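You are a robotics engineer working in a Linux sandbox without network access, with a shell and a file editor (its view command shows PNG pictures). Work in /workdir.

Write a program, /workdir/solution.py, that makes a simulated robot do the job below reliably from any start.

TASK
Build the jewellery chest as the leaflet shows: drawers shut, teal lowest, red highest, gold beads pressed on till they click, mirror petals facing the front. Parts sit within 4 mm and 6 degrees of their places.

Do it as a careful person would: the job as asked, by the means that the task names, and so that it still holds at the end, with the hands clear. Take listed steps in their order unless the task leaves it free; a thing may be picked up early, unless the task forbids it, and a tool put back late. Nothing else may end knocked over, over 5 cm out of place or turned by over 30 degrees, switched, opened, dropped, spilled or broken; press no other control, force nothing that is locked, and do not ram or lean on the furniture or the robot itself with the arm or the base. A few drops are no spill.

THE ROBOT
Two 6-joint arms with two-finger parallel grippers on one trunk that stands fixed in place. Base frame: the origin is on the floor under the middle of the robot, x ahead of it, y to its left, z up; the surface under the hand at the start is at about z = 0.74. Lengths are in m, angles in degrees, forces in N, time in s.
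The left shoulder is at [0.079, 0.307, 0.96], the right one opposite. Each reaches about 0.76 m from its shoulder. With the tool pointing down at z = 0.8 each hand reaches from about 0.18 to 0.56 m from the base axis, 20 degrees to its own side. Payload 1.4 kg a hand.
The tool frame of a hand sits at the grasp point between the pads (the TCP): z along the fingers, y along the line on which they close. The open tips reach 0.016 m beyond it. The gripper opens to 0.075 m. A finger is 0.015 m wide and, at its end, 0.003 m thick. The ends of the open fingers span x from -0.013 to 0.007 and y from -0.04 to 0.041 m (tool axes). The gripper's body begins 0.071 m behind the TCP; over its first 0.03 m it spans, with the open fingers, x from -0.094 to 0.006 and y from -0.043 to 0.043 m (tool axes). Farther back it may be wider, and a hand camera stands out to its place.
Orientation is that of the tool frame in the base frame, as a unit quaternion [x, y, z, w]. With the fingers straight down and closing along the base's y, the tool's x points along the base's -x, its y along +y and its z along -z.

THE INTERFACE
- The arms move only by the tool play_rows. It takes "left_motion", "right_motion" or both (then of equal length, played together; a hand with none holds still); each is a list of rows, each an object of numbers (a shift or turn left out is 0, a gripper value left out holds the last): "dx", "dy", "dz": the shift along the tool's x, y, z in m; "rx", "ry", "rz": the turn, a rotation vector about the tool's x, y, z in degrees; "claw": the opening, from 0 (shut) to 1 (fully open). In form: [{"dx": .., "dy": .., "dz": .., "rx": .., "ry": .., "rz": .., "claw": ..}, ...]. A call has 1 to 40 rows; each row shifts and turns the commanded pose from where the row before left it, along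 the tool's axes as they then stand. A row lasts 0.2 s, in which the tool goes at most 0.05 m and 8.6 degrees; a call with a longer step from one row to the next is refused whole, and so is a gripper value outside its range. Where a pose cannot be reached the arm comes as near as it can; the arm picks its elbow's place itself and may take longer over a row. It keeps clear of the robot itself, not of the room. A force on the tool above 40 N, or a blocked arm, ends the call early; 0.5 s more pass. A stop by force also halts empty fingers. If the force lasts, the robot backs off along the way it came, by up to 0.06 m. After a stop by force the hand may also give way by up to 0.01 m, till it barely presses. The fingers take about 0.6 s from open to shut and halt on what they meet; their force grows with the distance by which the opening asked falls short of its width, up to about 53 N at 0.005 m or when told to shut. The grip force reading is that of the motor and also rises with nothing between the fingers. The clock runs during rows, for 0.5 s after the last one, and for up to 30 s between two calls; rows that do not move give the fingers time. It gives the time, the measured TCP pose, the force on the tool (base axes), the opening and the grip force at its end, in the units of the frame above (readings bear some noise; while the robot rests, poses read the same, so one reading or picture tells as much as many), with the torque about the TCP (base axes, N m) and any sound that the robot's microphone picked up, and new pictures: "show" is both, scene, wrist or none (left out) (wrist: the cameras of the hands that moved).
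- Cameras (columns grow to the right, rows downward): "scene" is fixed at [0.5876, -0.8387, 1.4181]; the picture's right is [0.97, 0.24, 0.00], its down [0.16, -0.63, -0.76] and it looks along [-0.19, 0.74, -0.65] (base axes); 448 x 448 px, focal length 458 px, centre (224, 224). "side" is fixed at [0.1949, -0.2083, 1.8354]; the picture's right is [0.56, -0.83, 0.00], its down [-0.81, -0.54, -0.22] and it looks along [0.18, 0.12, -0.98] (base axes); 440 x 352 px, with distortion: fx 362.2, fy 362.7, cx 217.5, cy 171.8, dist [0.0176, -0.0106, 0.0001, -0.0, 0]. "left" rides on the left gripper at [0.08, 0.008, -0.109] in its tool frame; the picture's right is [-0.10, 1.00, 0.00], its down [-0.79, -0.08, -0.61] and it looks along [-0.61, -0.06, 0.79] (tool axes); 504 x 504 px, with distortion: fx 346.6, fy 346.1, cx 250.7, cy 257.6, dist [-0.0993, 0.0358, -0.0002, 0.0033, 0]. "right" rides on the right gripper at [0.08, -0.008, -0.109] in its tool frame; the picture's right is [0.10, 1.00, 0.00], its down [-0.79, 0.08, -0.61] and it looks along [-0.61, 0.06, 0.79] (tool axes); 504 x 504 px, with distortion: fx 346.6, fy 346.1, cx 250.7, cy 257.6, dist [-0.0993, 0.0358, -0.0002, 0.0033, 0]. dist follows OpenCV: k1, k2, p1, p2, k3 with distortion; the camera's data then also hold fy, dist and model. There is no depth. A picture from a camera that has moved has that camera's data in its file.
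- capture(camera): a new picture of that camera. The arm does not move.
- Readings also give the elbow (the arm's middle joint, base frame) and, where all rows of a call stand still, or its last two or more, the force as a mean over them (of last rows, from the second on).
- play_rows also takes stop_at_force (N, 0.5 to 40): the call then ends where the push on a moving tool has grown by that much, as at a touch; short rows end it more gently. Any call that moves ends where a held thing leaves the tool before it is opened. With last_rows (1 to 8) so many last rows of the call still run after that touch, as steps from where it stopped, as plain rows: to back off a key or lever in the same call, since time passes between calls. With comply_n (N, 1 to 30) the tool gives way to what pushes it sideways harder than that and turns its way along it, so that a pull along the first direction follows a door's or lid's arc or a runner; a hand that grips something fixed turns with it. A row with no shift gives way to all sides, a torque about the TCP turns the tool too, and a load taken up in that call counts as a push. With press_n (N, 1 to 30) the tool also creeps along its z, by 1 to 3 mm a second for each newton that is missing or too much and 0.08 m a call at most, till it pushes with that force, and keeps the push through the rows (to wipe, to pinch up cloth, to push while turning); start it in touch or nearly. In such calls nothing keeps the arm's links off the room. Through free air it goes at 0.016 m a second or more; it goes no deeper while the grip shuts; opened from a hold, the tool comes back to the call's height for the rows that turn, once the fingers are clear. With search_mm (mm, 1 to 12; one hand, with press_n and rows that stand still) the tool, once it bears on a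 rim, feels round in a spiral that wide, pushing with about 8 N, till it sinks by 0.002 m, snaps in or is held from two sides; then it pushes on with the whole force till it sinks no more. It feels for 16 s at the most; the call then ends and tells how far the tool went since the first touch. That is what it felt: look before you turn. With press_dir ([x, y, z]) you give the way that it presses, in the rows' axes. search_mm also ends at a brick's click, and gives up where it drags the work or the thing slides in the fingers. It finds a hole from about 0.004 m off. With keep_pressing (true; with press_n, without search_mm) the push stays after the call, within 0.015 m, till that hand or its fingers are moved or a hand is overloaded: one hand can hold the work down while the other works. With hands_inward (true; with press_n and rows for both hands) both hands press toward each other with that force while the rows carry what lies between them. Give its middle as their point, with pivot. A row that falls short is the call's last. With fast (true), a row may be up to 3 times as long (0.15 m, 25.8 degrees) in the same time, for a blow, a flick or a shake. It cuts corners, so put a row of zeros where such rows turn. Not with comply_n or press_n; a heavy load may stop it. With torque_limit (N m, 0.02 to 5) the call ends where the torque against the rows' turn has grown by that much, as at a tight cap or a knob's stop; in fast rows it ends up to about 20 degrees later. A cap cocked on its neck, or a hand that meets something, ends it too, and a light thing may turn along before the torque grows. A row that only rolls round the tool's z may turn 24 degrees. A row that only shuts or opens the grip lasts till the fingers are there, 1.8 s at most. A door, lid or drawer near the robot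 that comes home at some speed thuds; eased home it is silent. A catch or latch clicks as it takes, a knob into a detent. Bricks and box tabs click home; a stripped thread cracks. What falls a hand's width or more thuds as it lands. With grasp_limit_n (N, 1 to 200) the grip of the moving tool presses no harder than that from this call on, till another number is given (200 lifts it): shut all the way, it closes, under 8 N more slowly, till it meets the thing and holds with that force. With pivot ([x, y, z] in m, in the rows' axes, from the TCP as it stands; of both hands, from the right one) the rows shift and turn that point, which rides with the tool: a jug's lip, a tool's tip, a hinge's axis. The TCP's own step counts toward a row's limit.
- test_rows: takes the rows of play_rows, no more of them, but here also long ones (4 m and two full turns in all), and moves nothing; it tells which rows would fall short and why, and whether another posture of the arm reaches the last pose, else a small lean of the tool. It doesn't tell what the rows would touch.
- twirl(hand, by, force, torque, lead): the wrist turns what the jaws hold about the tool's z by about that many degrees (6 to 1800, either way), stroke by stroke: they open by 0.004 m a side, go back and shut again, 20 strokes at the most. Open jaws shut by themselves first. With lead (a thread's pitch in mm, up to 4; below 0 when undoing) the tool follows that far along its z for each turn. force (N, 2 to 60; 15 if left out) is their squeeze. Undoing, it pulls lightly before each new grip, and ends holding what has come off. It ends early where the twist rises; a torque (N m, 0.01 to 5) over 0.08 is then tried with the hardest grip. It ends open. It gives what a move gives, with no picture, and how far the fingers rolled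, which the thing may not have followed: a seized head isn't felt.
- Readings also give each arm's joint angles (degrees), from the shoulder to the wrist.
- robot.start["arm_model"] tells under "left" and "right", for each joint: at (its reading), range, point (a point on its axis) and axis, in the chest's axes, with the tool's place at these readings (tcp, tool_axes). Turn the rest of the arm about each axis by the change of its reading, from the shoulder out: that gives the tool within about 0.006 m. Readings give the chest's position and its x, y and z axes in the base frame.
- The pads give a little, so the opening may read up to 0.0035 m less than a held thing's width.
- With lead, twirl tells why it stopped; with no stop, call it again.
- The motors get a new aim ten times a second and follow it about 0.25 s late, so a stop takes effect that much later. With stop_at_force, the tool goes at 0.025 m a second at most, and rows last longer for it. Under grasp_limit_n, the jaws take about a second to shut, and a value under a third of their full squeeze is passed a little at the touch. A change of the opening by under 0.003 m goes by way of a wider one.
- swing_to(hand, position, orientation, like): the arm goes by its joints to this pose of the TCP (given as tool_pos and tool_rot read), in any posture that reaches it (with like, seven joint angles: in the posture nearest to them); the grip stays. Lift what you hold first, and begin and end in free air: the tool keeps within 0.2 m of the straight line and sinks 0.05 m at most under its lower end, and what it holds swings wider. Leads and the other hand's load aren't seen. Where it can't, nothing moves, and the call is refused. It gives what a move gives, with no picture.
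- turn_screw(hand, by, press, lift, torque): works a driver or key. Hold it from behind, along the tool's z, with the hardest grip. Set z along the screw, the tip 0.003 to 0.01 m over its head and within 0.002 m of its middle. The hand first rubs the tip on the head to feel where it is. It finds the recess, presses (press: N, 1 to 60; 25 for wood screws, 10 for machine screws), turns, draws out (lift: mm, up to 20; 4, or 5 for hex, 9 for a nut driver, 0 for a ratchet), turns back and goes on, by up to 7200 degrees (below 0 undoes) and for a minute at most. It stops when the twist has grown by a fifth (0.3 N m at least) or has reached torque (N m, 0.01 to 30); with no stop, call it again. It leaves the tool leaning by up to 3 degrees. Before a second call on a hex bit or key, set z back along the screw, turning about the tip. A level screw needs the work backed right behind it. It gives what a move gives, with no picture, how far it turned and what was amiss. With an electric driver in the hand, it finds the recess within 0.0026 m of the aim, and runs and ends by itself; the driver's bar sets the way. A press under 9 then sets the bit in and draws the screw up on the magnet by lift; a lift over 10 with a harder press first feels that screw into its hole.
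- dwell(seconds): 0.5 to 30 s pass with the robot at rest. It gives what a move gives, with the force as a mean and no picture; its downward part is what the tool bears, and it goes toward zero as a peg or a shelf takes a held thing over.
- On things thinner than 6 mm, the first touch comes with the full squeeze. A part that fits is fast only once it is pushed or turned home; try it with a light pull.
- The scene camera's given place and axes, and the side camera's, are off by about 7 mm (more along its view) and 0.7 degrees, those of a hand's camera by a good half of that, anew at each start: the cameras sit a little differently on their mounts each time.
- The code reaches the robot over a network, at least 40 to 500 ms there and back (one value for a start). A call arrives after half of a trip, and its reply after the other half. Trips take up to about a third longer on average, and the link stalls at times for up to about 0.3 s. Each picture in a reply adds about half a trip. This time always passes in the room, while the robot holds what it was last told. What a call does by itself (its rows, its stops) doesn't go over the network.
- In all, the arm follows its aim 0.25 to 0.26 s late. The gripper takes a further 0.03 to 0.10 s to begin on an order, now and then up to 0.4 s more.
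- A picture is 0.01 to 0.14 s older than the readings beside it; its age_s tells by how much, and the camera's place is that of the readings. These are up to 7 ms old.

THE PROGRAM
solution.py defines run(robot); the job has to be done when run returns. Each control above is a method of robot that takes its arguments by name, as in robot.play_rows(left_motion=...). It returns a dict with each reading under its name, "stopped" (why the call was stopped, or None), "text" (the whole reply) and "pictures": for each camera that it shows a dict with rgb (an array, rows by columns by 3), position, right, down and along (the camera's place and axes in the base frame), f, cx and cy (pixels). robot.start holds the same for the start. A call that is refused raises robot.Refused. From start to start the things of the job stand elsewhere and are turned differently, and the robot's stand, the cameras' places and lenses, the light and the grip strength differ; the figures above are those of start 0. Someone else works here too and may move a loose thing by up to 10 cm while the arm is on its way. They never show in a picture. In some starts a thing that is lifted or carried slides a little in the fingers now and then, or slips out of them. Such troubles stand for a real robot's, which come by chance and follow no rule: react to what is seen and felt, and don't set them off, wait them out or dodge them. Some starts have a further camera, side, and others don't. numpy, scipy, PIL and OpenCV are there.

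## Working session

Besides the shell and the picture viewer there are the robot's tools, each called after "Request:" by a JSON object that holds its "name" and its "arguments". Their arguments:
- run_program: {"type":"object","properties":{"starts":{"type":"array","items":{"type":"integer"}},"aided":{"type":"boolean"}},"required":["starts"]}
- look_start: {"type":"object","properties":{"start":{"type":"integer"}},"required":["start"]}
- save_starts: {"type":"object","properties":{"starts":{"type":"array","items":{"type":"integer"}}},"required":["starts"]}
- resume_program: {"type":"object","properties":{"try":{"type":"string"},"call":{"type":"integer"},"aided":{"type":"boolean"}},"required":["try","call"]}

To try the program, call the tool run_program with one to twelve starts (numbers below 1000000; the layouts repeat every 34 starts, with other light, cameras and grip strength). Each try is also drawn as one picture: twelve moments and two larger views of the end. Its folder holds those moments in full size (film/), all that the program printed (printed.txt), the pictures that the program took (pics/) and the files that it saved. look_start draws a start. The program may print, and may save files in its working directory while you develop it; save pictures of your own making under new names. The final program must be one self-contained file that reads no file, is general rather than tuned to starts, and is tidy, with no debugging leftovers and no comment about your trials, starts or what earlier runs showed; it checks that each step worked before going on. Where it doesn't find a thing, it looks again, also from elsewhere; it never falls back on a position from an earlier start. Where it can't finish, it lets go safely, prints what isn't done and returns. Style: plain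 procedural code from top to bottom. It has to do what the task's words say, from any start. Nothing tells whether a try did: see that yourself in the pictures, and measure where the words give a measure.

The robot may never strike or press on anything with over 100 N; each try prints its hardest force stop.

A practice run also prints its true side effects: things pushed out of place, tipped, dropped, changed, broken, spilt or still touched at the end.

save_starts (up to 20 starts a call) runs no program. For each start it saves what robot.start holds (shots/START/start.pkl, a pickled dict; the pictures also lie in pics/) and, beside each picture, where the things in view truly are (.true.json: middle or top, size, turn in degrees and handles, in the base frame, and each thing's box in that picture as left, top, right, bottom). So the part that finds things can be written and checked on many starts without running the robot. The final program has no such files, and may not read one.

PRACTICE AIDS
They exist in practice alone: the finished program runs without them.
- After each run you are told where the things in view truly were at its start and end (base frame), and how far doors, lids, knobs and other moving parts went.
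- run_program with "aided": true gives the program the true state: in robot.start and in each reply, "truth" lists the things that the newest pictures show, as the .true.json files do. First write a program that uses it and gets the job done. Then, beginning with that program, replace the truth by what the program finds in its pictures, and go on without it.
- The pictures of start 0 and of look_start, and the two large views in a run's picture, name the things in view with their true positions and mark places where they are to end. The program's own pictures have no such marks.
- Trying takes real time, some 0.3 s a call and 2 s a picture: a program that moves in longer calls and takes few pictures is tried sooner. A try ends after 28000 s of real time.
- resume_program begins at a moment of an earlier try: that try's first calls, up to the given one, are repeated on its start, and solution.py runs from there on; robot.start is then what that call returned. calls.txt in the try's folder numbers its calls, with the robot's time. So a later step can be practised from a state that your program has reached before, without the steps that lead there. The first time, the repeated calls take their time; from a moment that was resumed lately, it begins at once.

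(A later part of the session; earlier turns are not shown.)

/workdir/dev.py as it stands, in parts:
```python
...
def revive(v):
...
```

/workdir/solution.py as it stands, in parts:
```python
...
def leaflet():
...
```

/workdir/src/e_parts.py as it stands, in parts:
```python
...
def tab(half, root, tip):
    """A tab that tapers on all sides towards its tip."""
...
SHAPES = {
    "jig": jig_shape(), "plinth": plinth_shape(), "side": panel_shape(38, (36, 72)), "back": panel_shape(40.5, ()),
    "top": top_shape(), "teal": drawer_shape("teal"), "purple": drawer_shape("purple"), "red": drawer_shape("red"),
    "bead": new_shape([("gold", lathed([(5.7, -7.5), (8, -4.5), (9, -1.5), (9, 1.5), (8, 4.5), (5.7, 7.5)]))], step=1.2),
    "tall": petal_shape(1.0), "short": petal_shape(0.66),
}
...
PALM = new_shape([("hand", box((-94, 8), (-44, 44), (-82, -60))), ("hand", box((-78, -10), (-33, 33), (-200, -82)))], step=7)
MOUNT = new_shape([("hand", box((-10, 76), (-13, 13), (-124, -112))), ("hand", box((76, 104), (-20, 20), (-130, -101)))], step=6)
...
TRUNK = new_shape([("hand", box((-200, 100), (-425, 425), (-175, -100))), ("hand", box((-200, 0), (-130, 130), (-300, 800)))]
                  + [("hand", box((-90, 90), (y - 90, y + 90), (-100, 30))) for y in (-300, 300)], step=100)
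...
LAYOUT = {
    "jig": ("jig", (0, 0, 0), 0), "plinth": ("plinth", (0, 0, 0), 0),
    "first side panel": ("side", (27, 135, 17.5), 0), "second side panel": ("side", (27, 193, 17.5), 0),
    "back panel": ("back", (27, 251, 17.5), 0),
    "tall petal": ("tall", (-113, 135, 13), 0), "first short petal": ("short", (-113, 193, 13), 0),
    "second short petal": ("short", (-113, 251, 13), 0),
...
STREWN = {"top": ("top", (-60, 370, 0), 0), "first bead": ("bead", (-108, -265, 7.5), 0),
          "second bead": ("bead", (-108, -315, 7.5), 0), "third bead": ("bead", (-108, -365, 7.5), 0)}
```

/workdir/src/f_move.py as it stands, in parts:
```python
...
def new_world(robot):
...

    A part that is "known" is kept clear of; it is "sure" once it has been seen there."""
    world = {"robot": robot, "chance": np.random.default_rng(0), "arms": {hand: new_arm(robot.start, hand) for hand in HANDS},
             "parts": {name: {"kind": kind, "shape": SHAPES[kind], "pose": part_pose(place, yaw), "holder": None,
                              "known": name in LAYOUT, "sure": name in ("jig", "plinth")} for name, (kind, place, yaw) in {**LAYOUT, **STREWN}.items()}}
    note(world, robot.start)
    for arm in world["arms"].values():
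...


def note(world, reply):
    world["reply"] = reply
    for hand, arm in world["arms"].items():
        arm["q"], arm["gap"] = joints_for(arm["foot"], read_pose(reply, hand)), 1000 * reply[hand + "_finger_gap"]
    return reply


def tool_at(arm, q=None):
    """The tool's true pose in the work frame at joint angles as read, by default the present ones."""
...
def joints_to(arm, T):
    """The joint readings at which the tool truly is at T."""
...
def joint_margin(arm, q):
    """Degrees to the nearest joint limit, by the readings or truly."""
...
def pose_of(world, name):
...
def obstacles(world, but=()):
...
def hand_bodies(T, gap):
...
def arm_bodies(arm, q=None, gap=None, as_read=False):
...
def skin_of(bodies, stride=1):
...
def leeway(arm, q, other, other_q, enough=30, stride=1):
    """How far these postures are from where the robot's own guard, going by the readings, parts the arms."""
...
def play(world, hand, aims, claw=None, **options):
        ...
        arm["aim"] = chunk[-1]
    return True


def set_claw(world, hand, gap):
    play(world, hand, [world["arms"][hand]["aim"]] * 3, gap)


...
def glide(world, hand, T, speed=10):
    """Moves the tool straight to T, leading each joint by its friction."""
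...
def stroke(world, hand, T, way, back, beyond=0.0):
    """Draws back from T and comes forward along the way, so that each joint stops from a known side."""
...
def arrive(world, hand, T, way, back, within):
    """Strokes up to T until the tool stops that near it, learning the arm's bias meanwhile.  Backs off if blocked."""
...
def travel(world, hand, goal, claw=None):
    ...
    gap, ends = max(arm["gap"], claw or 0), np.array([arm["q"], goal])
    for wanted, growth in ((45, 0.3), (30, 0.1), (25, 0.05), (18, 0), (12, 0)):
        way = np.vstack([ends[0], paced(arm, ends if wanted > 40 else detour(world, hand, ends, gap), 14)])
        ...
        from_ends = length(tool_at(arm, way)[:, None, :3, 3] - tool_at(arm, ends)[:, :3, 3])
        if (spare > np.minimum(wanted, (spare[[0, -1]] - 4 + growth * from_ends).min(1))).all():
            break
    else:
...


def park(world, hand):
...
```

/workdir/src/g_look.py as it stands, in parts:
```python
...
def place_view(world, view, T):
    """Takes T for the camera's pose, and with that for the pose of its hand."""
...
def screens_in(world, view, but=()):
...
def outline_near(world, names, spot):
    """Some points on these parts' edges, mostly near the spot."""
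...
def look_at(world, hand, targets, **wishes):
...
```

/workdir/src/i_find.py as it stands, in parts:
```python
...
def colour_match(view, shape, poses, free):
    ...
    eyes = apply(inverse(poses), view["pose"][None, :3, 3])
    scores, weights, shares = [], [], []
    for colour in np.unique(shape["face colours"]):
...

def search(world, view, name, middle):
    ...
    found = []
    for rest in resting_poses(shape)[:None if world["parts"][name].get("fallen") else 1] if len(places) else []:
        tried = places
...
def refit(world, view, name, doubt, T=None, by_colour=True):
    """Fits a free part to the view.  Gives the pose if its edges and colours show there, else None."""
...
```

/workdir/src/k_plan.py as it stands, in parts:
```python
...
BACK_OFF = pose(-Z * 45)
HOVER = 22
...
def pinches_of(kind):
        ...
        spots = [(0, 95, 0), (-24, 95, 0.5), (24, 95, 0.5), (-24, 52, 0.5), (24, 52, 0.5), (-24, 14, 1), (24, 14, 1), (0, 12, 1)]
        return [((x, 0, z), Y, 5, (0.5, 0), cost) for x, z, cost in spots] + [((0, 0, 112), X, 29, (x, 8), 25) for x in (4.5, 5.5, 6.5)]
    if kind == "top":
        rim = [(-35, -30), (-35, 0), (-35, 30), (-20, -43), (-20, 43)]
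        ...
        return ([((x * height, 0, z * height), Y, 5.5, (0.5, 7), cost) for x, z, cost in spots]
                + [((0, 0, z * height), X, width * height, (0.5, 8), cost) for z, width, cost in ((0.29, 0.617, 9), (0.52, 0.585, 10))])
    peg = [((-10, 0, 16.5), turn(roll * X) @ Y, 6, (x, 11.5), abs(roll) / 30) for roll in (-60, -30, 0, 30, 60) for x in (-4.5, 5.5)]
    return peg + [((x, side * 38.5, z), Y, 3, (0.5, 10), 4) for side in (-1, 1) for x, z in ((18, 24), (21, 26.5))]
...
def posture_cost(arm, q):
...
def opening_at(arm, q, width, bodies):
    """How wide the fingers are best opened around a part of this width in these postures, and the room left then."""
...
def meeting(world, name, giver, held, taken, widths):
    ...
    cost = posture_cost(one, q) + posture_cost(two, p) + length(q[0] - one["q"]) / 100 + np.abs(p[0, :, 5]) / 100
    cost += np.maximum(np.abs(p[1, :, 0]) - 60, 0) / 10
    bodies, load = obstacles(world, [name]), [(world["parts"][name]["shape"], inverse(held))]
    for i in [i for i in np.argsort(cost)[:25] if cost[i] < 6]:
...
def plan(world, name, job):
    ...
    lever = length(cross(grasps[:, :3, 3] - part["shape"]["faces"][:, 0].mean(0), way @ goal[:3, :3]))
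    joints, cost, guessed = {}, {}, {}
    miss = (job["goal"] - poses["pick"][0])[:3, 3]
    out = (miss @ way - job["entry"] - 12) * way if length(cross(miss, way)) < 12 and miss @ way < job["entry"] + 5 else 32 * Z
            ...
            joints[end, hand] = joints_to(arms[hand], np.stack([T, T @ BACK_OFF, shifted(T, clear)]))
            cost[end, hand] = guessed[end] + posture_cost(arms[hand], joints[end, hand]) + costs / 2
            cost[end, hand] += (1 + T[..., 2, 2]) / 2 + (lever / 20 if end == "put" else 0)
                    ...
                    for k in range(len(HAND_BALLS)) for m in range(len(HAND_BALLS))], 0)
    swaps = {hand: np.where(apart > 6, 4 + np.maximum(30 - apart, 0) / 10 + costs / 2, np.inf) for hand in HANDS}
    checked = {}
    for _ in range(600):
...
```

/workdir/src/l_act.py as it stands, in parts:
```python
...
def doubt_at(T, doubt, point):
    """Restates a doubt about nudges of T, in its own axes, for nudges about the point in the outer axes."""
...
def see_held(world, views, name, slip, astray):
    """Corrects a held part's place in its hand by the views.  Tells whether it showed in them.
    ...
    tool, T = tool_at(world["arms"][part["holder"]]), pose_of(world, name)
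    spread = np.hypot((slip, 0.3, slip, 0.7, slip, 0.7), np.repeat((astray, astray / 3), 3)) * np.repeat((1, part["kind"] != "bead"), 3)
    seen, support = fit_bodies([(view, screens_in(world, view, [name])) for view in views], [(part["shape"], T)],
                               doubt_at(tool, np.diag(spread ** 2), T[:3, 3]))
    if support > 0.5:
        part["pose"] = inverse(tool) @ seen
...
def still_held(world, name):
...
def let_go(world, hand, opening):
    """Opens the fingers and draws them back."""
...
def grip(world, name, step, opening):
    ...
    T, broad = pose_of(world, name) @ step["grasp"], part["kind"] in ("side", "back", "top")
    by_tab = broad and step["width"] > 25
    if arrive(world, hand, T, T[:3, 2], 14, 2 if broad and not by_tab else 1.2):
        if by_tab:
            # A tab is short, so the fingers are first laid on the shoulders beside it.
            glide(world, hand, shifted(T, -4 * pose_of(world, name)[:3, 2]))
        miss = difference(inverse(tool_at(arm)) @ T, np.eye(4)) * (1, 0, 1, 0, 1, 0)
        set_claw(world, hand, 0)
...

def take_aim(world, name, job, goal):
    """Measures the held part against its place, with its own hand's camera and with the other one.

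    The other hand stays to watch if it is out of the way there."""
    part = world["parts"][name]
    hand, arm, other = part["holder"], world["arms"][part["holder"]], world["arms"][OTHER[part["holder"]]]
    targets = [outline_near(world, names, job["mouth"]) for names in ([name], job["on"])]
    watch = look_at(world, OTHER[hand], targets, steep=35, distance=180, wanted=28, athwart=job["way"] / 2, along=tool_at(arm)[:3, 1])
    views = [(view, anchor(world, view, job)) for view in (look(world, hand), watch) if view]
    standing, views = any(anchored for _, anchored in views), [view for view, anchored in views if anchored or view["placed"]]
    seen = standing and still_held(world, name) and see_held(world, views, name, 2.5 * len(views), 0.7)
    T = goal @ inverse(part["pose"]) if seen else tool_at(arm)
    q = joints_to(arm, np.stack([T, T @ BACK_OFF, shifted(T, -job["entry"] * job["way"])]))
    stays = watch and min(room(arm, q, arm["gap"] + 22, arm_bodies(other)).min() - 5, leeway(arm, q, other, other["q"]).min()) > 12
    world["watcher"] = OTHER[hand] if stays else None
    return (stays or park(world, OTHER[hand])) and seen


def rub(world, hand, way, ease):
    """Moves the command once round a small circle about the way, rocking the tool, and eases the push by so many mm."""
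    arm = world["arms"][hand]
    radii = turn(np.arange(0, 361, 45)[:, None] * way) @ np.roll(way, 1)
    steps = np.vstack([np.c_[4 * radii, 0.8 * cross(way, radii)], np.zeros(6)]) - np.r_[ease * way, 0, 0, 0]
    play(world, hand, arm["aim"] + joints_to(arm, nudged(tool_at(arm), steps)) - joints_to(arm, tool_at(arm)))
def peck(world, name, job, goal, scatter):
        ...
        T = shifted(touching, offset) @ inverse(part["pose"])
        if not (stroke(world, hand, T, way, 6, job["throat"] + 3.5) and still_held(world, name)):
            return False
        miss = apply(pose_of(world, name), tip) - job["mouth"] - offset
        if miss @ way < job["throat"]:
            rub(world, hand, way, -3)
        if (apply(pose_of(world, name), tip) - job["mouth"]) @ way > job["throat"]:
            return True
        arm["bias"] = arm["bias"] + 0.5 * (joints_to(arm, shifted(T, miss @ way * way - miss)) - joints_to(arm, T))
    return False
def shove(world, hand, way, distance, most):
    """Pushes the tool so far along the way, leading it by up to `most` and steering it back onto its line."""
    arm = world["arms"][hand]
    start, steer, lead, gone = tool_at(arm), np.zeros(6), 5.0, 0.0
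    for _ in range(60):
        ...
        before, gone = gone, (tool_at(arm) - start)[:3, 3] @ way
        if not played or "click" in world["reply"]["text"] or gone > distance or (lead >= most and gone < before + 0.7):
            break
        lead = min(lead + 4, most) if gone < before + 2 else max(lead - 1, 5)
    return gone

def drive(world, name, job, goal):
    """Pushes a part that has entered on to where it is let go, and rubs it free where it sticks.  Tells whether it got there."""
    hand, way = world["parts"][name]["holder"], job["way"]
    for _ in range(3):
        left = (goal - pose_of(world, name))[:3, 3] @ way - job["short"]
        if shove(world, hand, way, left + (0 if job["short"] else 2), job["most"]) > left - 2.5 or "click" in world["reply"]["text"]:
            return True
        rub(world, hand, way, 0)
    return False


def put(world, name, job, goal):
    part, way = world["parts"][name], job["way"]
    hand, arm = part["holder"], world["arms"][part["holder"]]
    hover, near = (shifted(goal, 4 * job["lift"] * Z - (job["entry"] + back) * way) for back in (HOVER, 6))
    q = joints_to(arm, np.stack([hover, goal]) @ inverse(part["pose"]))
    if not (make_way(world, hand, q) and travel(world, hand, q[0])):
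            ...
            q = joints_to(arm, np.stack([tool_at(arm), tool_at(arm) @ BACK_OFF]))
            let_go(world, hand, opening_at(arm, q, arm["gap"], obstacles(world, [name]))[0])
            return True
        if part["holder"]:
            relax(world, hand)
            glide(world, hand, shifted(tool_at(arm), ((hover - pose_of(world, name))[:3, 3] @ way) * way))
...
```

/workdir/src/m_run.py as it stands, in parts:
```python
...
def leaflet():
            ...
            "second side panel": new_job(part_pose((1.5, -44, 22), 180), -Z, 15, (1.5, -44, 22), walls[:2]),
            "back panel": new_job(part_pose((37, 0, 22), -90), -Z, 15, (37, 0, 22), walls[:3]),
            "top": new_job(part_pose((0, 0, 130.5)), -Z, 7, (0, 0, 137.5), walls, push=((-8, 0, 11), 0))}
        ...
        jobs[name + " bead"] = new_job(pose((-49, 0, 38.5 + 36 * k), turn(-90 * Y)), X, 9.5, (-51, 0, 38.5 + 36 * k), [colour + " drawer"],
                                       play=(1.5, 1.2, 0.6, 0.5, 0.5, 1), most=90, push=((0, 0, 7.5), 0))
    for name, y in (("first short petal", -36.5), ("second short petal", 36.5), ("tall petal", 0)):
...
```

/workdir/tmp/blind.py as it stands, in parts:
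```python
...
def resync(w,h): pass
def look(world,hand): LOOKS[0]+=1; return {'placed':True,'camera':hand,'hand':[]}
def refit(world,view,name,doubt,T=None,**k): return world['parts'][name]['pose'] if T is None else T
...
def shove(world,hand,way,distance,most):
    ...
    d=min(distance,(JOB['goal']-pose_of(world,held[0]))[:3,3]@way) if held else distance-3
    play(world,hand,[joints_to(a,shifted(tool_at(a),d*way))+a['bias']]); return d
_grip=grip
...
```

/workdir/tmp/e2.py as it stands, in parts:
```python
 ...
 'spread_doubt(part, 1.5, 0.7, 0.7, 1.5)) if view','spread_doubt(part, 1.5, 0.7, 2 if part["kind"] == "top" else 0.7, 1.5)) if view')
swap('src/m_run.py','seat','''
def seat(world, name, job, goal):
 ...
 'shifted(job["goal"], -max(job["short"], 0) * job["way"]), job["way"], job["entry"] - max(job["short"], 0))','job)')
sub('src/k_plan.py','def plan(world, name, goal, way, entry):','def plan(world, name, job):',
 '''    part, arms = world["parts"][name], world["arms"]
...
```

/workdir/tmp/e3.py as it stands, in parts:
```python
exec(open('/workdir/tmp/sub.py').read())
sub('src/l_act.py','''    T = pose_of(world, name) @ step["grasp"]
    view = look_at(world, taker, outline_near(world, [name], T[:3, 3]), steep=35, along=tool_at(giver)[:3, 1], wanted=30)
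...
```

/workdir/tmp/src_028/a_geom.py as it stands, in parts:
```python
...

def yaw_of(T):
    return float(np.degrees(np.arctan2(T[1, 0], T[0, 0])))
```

View /workdir/tmp/a.png

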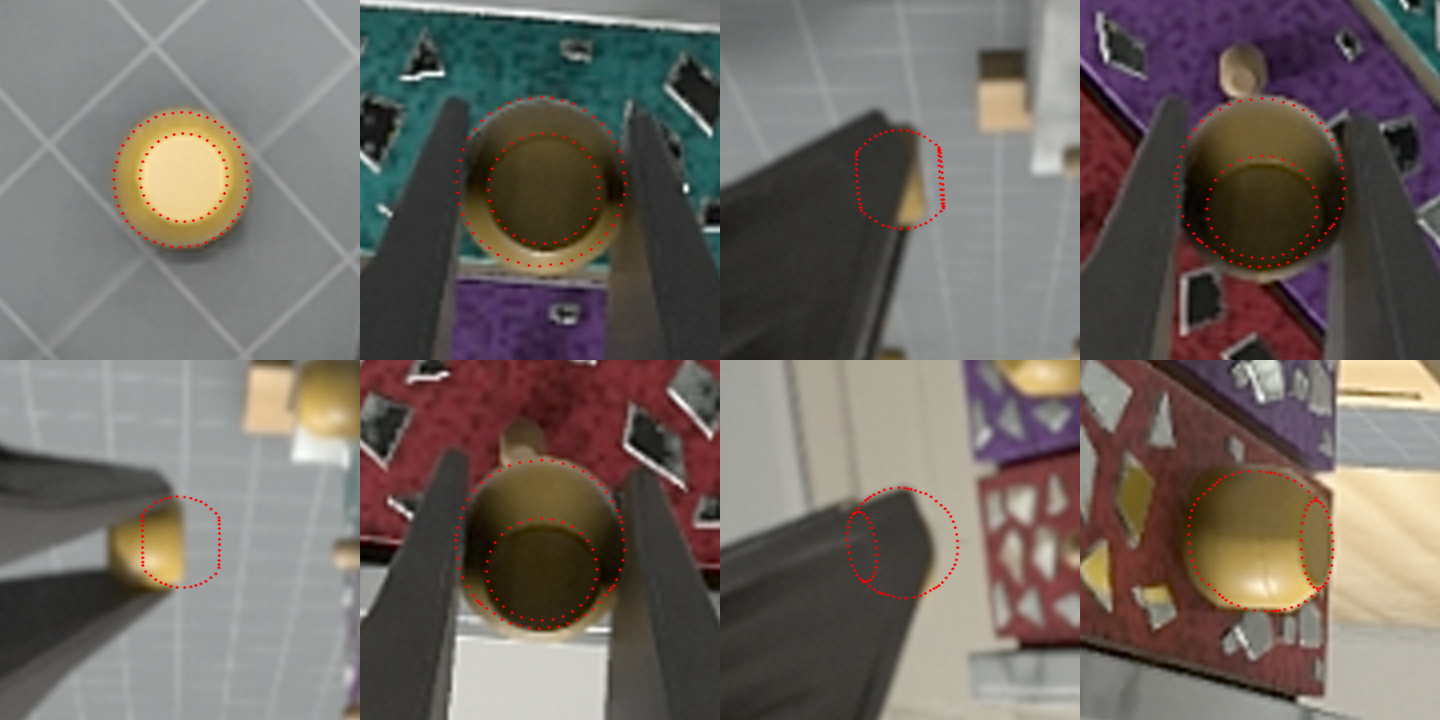

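```bash
cd /workdir && cat tmp/sub.py && cp -r src tmp/src_031 && python - <<'E'
import sys; sys.path.insert(0,'tmp')
from sub import *
# bead model
sub('src/e_parts.py','lathed([(5.7, -7.5), (8, -4.5), (9, -1.5), (9, 1.5), (8, 4.5), (5.7, 7.5)])','lathed([(5.8, -7.5), (8.2, -4.5), (9.25, -1.5), (9.25, 1.5), (8.2, 4.5), (5.8, 7.5)])')
# sounds
sub('src/f_move.py','''    world["reply"] = reply
''','''    world["reply"] = reply
    on, off = (reply.get("text", "").rfind(sound) for sound in ("snap", "pop"))
    if on != off:
        world["snapped"] = on > off
''')
sub('src/f_move.py','''    world = {"robot": robot, "chance": np.random.default_rng(0), "arms": {hand: new_arm(robot.start, hand) for hand in HANDS},
             "parts": {name: {"kind": kind, "shape": SHAPES[kind], "pose": part_pose(place, yaw), "holder": None,
                              "known": name in LAYOUT, "sure": name in ("jig", "plinth")} for name, (kind, place, yaw) in {**LAYOUT, **STREWN}.items()}}
''','''    world = {"robot": robot, "chance": np.random.default_rng(0), "snapped": False, "watcher": None,
             "arms": {hand: new_arm(robot.start, hand) for hand in HANDS},
             "parts": {name: {"kind": kind, "shape": SHAPES[kind], "pose": part_pose(place, yaw), "holder": None,
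                              "known": name in LAYOUT, "sure": name in ("jig", "plinth"), "fallen": False, "tried": []}
                       for name, (kind, place, yaw) in {**LAYOUT, **STREWN}.items()}}
''')
sub('src/i_find.py','world["parts"][name].get("fallen")','world["parts"][name]["fallen"]')
# guard
swap('src/f_move.py','room','''def guarded(arm, q, enough, stride):
    """How far these postures are from where the robot's own guard, going by the readings, keeps the hand off its trunk."""
    tool, trunk = forward(arm["foot"], q)[0], [(TRUNK, pose(arm["foot"][:3, 3] * (1, 0, 1)))]
    return np.min([clearance(apply(tool, shape["skin"][::2 * stride]), trunk, enough + margin).min(-1) - margin
                   for shape, margin in ((PALM, 18), (MOUNT, 5))], 0)


def room(arm, q, gap, bodies, load=(), enough=30, stride=1):
    """How clear of the bodies the arm and its load stay, for each of these postures; a stride makes it a quick guess."""
    own = arm_bodies(arm, q, gap)
    tool, corners = own[0][1], np.vstack([apply(T, shape["corners"]) for shape, T in bodies])[::stride]
    spare = [clearance(skin_of(own + [(shape, tool @ T) for shape, T in load], stride), bodies, enough).min(-1),
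             clearance(apply(inverse(tool), corners), hand_bodies(np.eye(4), gap) + list(load), enough).min(-1)]
    return np.min(spare + [guarded(arm, q, enough, stride) for shape, _ in bodies if shape is TRUNK], 0)
''')
# travel allowance
sub('src/f_move.py','((45, 0.3), (30, 0.1), (25, 0.05), (18, 0), (12, 0))','((45, 0.3), (30, 0.15), (25, 0.1), (18, 0.05), (12, 0.03), (10, 0.02))')
sub('src/f_move.py','''        if (spare > np.minimum(wanted, (spare[[0, -1]] - 4 + growth * from_ends).min(1))).all():
''','''        at_ends = spare[[0, -1]] - np.clip(0.35 * spare[[0, -1]], 1.5, 6)
        if (spare > np.minimum(wanted, (at_ends + growth * from_ends).min(1))).all():
''')
# meeting
sub('src/k_plan.py','''    cost += np.maximum(np.abs(p[1, :, 0]) - 60, 0) / 10
''','''    cost += np.maximum(np.abs(p[1, :, 0]) - 60, 0) / 10 + np.maximum(-190 - giving[:, 0, 3], 0) / 30
    cost[joint_margin(two, p).min(0) < 8] = np.inf
''')
# retries
sub('src/k_plan.py','''    joints, cost, guessed = {}, {}, {}
''','''    joints, cost, guessed, costs = {}, {}, {}, {hand: costs / 2 for hand in HANDS}
    for step in part["tried"]:
        costs[step["hand"]] += 2 * np.exp(-length(difference(grasps, step["grasp"]) / np.repeat((12, 25), 3)) ** 2)
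''')
sub('src/k_plan.py','posture_cost(arms[hand], joints[end, hand]) + costs / 2','posture_cost(arms[hand], joints[end, hand]) + costs[hand]')
sub('src/k_plan.py','''    swaps = {hand: np.where(apart > 6, 4 + np.maximum(30 - apart, 0) / 10 + costs / 2, np.inf) for hand in HANDS}
''','''    swaps = {hand: np.where(apart > 6, 4 + np.maximum(30 - apart, 0) / 10 + costs[OTHER[hand]], np.inf) for hand in HANDS}
''')
sub('src/m_run.py','''                return True
    return False


def run''','''                return True
        part["tried"] += steps or []
    return False


def run''')
# jobs
swap('src/m_run.py','new_job','''def new_job(goal, way, entry, mouth, on, **more):
    """The part enters the mouth along the way, and is home at the goal after `entry` mm.

    It is aimed at the parts that it goes `on`, which may stand off by their `play`, and checked `against` some.
    It waits `aside` of its way, is guided from the `throat` on, pushed with a lead of `most` mm, and let go `short`
    of home.  `push` is the spot on it, and the gap between the fingers, for pressing it home."""
    return {"goal": goal, "way": way, "entry": entry, "mouth": np.array(mouth, float), "on": on, "against": on,
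            "play": (1, 1, 0.3, 0.2, 0.2, 1), "aside": np.zeros(3), "lift": 0, "throat": 4.5, "most": 10, "short": 0,
            "push": None, "snaps": False, **more}
''')
sub('src/m_run.py','-Z, 15, (37, 0, 22), walls[:3]),','-Z, 15, (37, 0, 22), walls[:3], aside=16 * X),')
sub('src/m_run.py','''play=(1.5, 1.2, 0.6, 0.5, 0.5, 1), most=90, push=((0, 0, 7.5), 0))''','''against=walls + ["top"], play=(1.5, 1.2, 0.6, 0.5, 0.5, 1), most=22, push=((0, 0, 7.5), 0), snaps=True)''')
# acting
sub('src/l_act.py','''    spread = np.hypot((slip, 0.3, slip, 0.7, slip, 0.7), np.repeat((astray, astray / 3), 3)) * np.repeat((1, part["kind"] != "bead"), 3)
    seen, support = fit_bodies([(view, screens_in(world, view, [name])) for view in views], [(part["shape"], T)],
                               doubt_at(tool, np.diag(spread ** 2), T[:3, 3]))
''','''    doubt = doubt_at(tool, np.diag(np.hypot((slip, 0.3, slip, 0.7, slip, 0.7), np.repeat((astray, astray / 3), 3)) ** 2), T[:3, 3])
    if part["kind"] == "bead":
        # Its turn does not show, and its place along its bore hardly.
        shrink = np.zeros((6, 6))
        shrink[:3, :3] = 0.6 * np.eye(3) - 0.45 * np.outer(T[:3, 2], T[:3, 2])
        doubt = shrink @ doubt @ shrink
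    seen, support = fit_bodies([(view, screens_in(world, view, [name])) for view in views], [(part["shape"], T)], doubt)
''')
swap('src/l_act.py','anchor','''def anchor(world, view, names, play):
    """Moves the view so that these parts show where they are taken to stand.  Tells whether they showed."""
    bodies = [(world["parts"][name]["shape"], world["parts"][name]["pose"]) for name in names]
    T = bodies[0][1]
    doubt = np.diag(play) ** 2 + doubt_at(pose(view["pose"][:3, 3]), view["doubt"], T[:3, 3])
    seen, support = fit_bodies([(view, screens_in(world, view, names))], bodies, doubt)
    if support > 0.45:
        place_view(world, view, T @ inverse(seen) @ view["pose"])
    return support > 0.45
''')
swap('src/l_act.py','take_aim','''def take_aim(world, name, job, goal):
    """Measures the held part against its place, with its own hand's camera and with the other one.

    The other hand looks from two sides if the first does not see the place, and stays to watch if it is out of the way."""
    part = world["parts"][name]
    hand, arm, other = part["holder"], world["arms"][part["holder"]], world["arms"][OTHER[part["holder"]]]
    targets = [outline_near(world, names, job["mouth"]) for names in ([name], job["on"])]
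    own, wishes = look(world, hand), {"athwart": job["way"] / 2, "along": tool_at(arm)[:3, 1]}
    anchored = anchor(world, own, job["on"], job["play"])
    views, watch = [own] * anchored, None
    for _ in range(3):
        if len(views) < 2:
            watch = look_at(world, OTHER[hand], targets, steep=35, distance=180, wanted=28, **wishes)
            if watch and anchor(world, watch, job["on"], job["play"]):
                views.append(watch)
                wishes = {"athwart": 1.3 * unit(job["mouth"] - watch["pose"][:3, 3])}
    seen = views and still_held(world, name) and see_held(world, views, name, 2.5 * len(views), 0.7 if anchored else 2.5)
    T = goal @ inverse(part["pose"]) if seen else tool_at(arm)
    q = joints_to(arm, np.stack([T, T @ BACK_OFF, shifted(T, -job["entry"] * job["way"])]))
    stays = watch and min(room(arm, q, arm["gap"] + 22, arm_bodies(other)).min() - 5, leeway(arm, q, other, other["q"]).min()) > 12
    world["watcher"] = OTHER[hand] if stays else None
    return (stays or park(world, OTHER[hand])) and seen
''')
sub('src/l_act.py','''        if miss @ way < job["throat"]:
            rub(world, hand, way, -3)
        if (apply(pose_of(world, name), tip) - job["mouth"]) @ way > job["throat"]:
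            return True
''','''        if miss @ way < job["throat"] and not world["snapped"]:
            rub(world, hand, way, -3)
        reached = apply(pose_of(world, name), tip) - job["mouth"]
        if world["snapped"] or reached @ way > job["throat"]:
            return world["snapped"] or length(cross(reached, way)) < 4.5
''')
sub('src/l_act.py','''    """Pushes the tool so far along the way, leading it by up to `most` and steering it back onto its line."""''','''    """Pushes the tool so far along the way, leading it by up to `most` and steering it back onto its line.

    It stops at a snap, and well short of the force that would slide the board."""''')
sub('src/l_act.py','''        if not played or "click" in world["reply"]["text"] or gone > distance or (lead >= most and gone < before + 0.7):
            break
''','''        hard = lead >= most or (lead > 5 and world["reply"][hand + "_contact_force"] @ way < -10)
        if not played or world["snapped"] or gone > distance or (hard and gone < before + 0.7):
            break
''')
sub('src/l_act.py','''        lead = min(lead + 4, most) if gone < before + 2 else max(lead - 1, 5)''','''        lead = min(lead + 3.5 * (not hard), most) if gone < before + 2 else max(lead - 1, 5)''')
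swap('src/l_act.py','drive','''def drive(world, name, job, goal):
    """Pushes a part that has entered on to where it is let go, and rubs it free where it sticks.  Tells whether it got there."""
    hand, way = world["parts"][name]["holder"], job["way"]
    for _ in range(3):
        if world["snapped"]:
            break
        left = (goal - pose_of(world, name))[:3, 3] @ way - job["short"]
        gone = shove(world, hand, way, left + (6 if job["snaps"] else 0 if job["short"] else 2), job["most"])
        if world["snapped"] or (gone > left - 2.5 and not job["snaps"]):
            return True
        rub(world, hand, way, 0)
    return world["snapped"]
''')
sub('src/l_act.py','''    hover, near = (shifted(goal, 4 * job["lift"] * Z - (job["entry"] + back) * way) for back in (HOVER, 6))
''','''    near = shifted(goal, 4 * job["lift"] * Z - (job["entry"] + 6) * way)
    hover = shifted(near, job["aside"] - (HOVER - 6) * way)
''')
sub('src/l_act.py','''            let_go(world, hand, opening_at(arm, q, arm["gap"], obstacles(world, [name]))[0])
            return True
''','''            let_go(world, hand, opening_at(arm, q, arm["gap"], obstacles(world, [name]))[0])
            world["snapped"] = False
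            return True
''')
sub('src/l_act.py','''            targets = [outline_near(world, names, job["mouth"]) for names in ([name], job["on"])]
            view = look_at(world, hand, targets, steep=35, athwart=way, along=goal[:3, 1])
        seen = refit(world, view, name, doubt, by_colour=False) if view and (anchor(world, view, job) or view["placed"]) else None
''','''            targets = [outline_near(world, names, job["mouth"]) for names in ([name], job["against"])]
            view = look_at(world, hand, targets, steep=35, athwart=way, along=goal[:3, 1])
        usable = view and (anchor(world, view, job["against"], job["play"]) or view["placed"])
        seen = refit(world, view, name, doubt, by_colour=False) if usable else None
''')
E
cat tmp/plans.py
```

```text
def sub(p,*pairs):
    p='/workdir/'+p; s=open(p).read()
    for a,b in zip(pairs[::2],pairs[1::2]):
        assert a in s,(p,a); s=s.replace(a,b)
    open(p,'w').write(s)
def swap(p,name,new):
    "replaces a top-level function"
    import re
    p='/workdir/'+p; s=open(p).read(); i=s.index('def '+name+'('); m=re.search(r'\n\n\n(?=\S)',s[i:]); j=i+m.start()+1 if m else len(s)
    open(p,'w').write(s[:i]+new.strip('\n')+'\n'+s[j:])
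"plans only, on many layouts"
import sys; A=sys.argv[1:]; sys.argv=['x']; __name__='x'
exec(open('/workdir/tmp/blind.py').read())
J=leaflet(); cache={}
for s in map(int,A):
    w,org=blind_world(s%34,seed=s); w.update(cache); out=[]
    for h in HANDS: a=w['arms'][h]; a['q']=a['aim']=np.array([20 if h=='left' else -20,-15,0,75,0,0.])
    for n,j in J.items():
        r=plan(w,n,j); out.append(''.join(x['hand'][0] if x['width']<25 else x['hand'][0].upper() for x in r) if r else 'FAIL'); w['parts'][n]['pose']=j['goal']
    print(s,org[:2].round(),' '.join(out),flush=True); cache={k:v for k,v in w.items() if 'grasps' in k}
```

```bash
cd /workdir && python - <<'E'
import sys; sys.path.insert(0,'tmp')
from sub import *
sub('src/l_act.py','''        if not (stroke(world, hand, T, way, 6, job["throat"] + 3.5) and still_held(world, name)):
            return False
''','''        if not (stroke(world, hand, T, way, 6, job["throat"] + 3.5) and still_held(world, name)):
            return world["snapped"]
''')
sub('src/k_plan.py','''        return [((x, 0, z), Y, 5, (0.5, 0), cost) for x, z, cost in spots] + [((0, 0, 112), X, 29, (x, 8), 25) for x in (4.5, 5.5, 6.5)]
''','''        return ([((x, 0, z), Y, 5, (0.5, 0), cost) for x, z, cost in spots] + [((0, 0, 112), X, 29, (x, 8), 25) for x in (4.5, 5.5, 6.5)]
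                + [((0, 0, -7), X, 29, (1.5, depth), 60) for depth in (11, 15.2)])
''')
sub('src/k_plan.py','''                + [((0, 0, z * height), X, width * height, (0.5, 8), cost) for z, width, cost in ((0.29, 0.617, 9), (0.52, 0.585, 10))])
''','''                + [((0, 0, z * height), X, width * height, (0.5, depth), cost)
                   for z, width, depth, cost in ((0.29, 0.617, 8, 5), (0.52, 0.585, 8, 6), (0.29, 0.617, 15.2, 60))])
''')
sub('src/l_act.py','''    by_tab = broad and step["width"] > 25
    if arrive(world, hand, T, T[:3, 2], 14, 2 if broad and not by_tab else 1.2):
        if by_tab:
            # A tab is short, so the fingers are first laid on the shoulders beside it.
            glide(world, hand, shifted(T, -4 * pose_of(world, name)[:3, 2]))
''','''    if arrive(world, hand, T, T[:3, 2], 14, 2 if broad and step["width"] < 25 else 1.2):
        # Where there is little to pinch, the fingers are first laid on the board, or on the shoulders beside a tab.
        if apply(T, 16 * Z)[2] < 2.5:
            glide(world, hand, shifted(T, -4 * Z))
        elif broad and step["width"] > 25 and step["grasp"][2, 3] > 50:
            glide(world, hand, shifted(T, -4 * pose_of(world, name)[:3, 2]))
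''')
E
nproc; (for g in "34 35 40 36 41" "38 51 57 44 46" "58 61 64 53 37" "39 42 47 62 65"; do OMP_NUM_THREADS=1 python tmp/plans.py $g > tmp/pl_${g%% *}.txt 2>&1 & done; wait); cat tmp/pl_*.txt
```

```text
2
34 [ 503. -150.] r lr rlr lrl rl r r r r r R l l
35 [ 453. -100.] l rl l lrlr rl rl r r r r r R rlr
40 [ 453. -150.] r rl r lrlr rl rl r r r r r R r
36 [ 503. -100.] l lr rlr lrl r r r r r r R l l
41 [503. -50.] l lr lrlr lr r r r r r r l R l
38 [ 553. -150.] r lr rlR lrl r r r r r r R l lrl
51 [503.   0.] l lr lrlr lr r r r r r r lrl l l
57 [553. -50.] l lr lrL lr r r r r r r lrl lrl l
44 [553.   0.] l lr lrL lr r r r r r r lrl lrl l
46 [553. 100.] l lr lrL lr r r r r r r lrl L rlr
39 [ 503. -100.] l lr rlr lrl rl r r r r r R l l
42 [503. -50.] l lr lrlr lr r r r r r r l R l
47 [503. -50.] l lr lrlr lr r r r r r r l R l
62 [ 553. -150.] r lr rlR lrl r r r r r r R l lrl
65 [ 453. -150.] r rl r lrlr rl rl r r r r R R r
58 [503.  50.] l lr l lr l r r r r r l l l
61 [ 453. -100.] l rl l lrlr rl rl r r r r R R rlr
64 [ 453. -100.] l rl l lrlr rl rl r r r r R R rlr
53 [ 453. -150.] r rl r lrlr rl rl r r r r r R r
37 [ 503. -100.] l lr rlr lrl rl r r r r r R l l
```

```bash
cd /workdir && python - <<'E'
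import sys; sys.path.insert(0,'tmp')
from sub import *
sub('tmp/blind.py',"return {'placed':True,'camera':hand,'hand':[]}","return {'placed':True,'camera':hand,'hand':[],'pose':true_camera(world['arms'][hand],world['arms'][hand]['q'])[0]}")
sub('tmp/blind.py',"    play(world,hand,[joints_to(a,shifted(tool_at(a),d*way))+a['bias']]); return d","    world['snapped']=bool(held) and JOB['snaps']\n    play(world,hand,[joints_to(a,shifted(tool_at(a),d*way))+a['bias']]); return d")
E
(OMP_NUM_THREADS=1 python tmp/blind.py 1 7 > tmp/b1.txt 2>&1 & OMP_NUM_THREADS=1 python tmp/blind.py 4 6 > tmp/b2.txt 2>&1 & wait); cat tmp/b1.txt tmp/b2.txt
```

```text
1 [ 453. -100.  748.] [-393.  100.  212.] robot 870s looks 74 cpu {'travel': 52, 'viewpoint': 18, 'plan': 27}
   second side panel  ok r[-24 0 95] l[24 0 95] 1s | look_aslant FAILED
   teal drawer        ok r[18 -38 34] l[-15 10 22] r[13 -38 33] 3s | look_aslant FAILED
7 [503. -50. 748.] [-443.   50.  212.] robot 722s looks 68 cpu {'travel': 29, 'viewpoint': 13, 'plan': 13}

4 [ 553. -150.  748.] [-493.  150.  212.] robot 776s looks 71 cpu {'travel': 35, 'viewpoint': 18, 'plan': 22}
   top                ok l[18 3 30] r[-19 45 6] l[-37 0 6] 2s | look_aslant FAILED
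6 [ 453. -150.  748.] [-393.  150.  212.] robot 809s looks 70 cpu {'travel': 41, 'viewpoint': 18, 'plan': 21}
```

```bash
cd /workdir && cat tmp/smoke.py | head -30; python mk.py && python tmp/smoke.py 2>&1 | tail -5; python -m pyflakes solution.py 2>&1 | head
```

```text
exec(open('/workdir/dev.py').read())
class R: start=load(0)
w=new_world(R)
for h in HANDS: measure_seat(w['arms'][h],R.start['pictures'][h]); print(w['arms'][h]['error'][SEAT])
[-1.77  2.86  1.3   0.    0.    0.  ]
[-2.73 -2.05 -3.03  0.    0.    0.  ]
python3.13: No module named pyflakes
```

```bash
cd /workdir && cat > tmp/lint.py <<'E'
import ast,builtins,sys,symtable
src=open(sys.argv[1] if len(sys.argv)>1 else '/workdir/solution.py').read()
top=symtable.symtable(src,'s','exec'); defined={s.get_name() for s in top.get_symbols() if s.is_assigned() or s.is_imported() or s.is_namespace()}
used=set()
def walk(t):
    for s in t.get_symbols():
        if s.is_global() and s.is_referenced():
            used.add(s.get_name())
            if s.get_name() not in defined and not hasattr(builtins,s.get_name()): print('undefined',s.get_name(),'in',t.get_name())
        if t.get_type()=='function' and s.is_local() and not s.is_referenced() and s.get_name() not in('_','.0') and not any(s.get_name() in [x.get_name() for x in c.get_symbols()] for c in t.get_children()): print('unused local',s.get_name(),'in',t.get_name())
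    for c in t.get_children(): walk(c)
walk(top); print('unused globals',sorted(defined-used))
E
cat src/*.py > tmp/all.py; python tmp/lint.py tmp/all.py; python - <<'E'
exec(open('/workdir/dev.py').read())
V=views('031_start38'); J=leaflet()
for a,b,n in ((60,59,'first bead'),(68,67,'second bead'),(72,71,'third bead')):
    w,own=revive(V[a]); v=dict(V[b]); _,v=revive(V[b]); w['parts'][n]['gap']=16.4
    job=J[n]; print(anchor(w,own,job['on'],job['play']),anchor(w,v,job['on'],job['play']))
    T=pose_of(w,n); print(see_held(w,[own,v],n,5,0.7),difference(pose_of(w,n),T))
E
```

```text
unused local y in box
unused local z in box
unused local y in plate
unused local angles in lathed
unused local colour in new_shape
unused local low in new_shape
unused local high in new_shape
unused local most in new_shape
unused local side in drawer_shape
unused local side in finger_pieces
unused local gap in finger_pieces
unused local z in finger_pieces
unused local thick in finger_pieces
unused local hand in held_by
unused local but in part_bodies
unused local gap in hand_bodies
unused local stride in skin_of
unused local enough in guarded
unused local stride in guarded
unused local tool in guarded
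unused local trunk in guarded
unused local shares in paced
unused local a in edge_evidence
unused local T in evidence
unused local steps in evidence
unused local moved in evidence
unused local weights in colour_match
unused local middle in search
unused local height in pinches_of
unused local arm in opening_at
unused local q in opening_at
unused local bodies in opening_at
unused local balls in plan
unused local apart in plan
unused globals ['run', 'yaw_of']
True True
True [-2.08  0.11  0.06 -0.    0.    0.  ]
True True
True [-1.76  0.53  0.31 -0.    0.   -0.  ]
True True
True [-0.34  0.17  0.91 -0.    0.   -0.  ]
```

```bash
cd /workdir && python - <<'E'
import sys; sys.path.insert(0,'tmp')
from sub import *
sub('src/i_find.py','scores, weights, shares = [], [], []','scores, shares = [], []')
sub('src/a_geom.py','''def yaw_of(T):
    return float(np.degrees(np.arctan2(T[1, 0], T[0, 0])))


''','')
E
grep -n "yaw_of" tmp/devlog.py src/*.py; python mk.py; python tmp/lint.py | grep undefined
```

```text
src/a_geom.py:83:def yaw_of(T):
undefined RESUME in run
Traceback (most recent call last):
  File "<stdin>", line 4, in <module>
  File "/workdir/tmp/sub.py", line 4, in sub
    assert a in s,(p,a); s=s.replace(a,b)
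           ^^^^^^
AssertionError: ('/workdir/src/a_geom.py', 'def yaw_of(T):\n    return float(np.degrees(np.arctan2(T[1, 0], T[0, 0])))\n\n\n')
```

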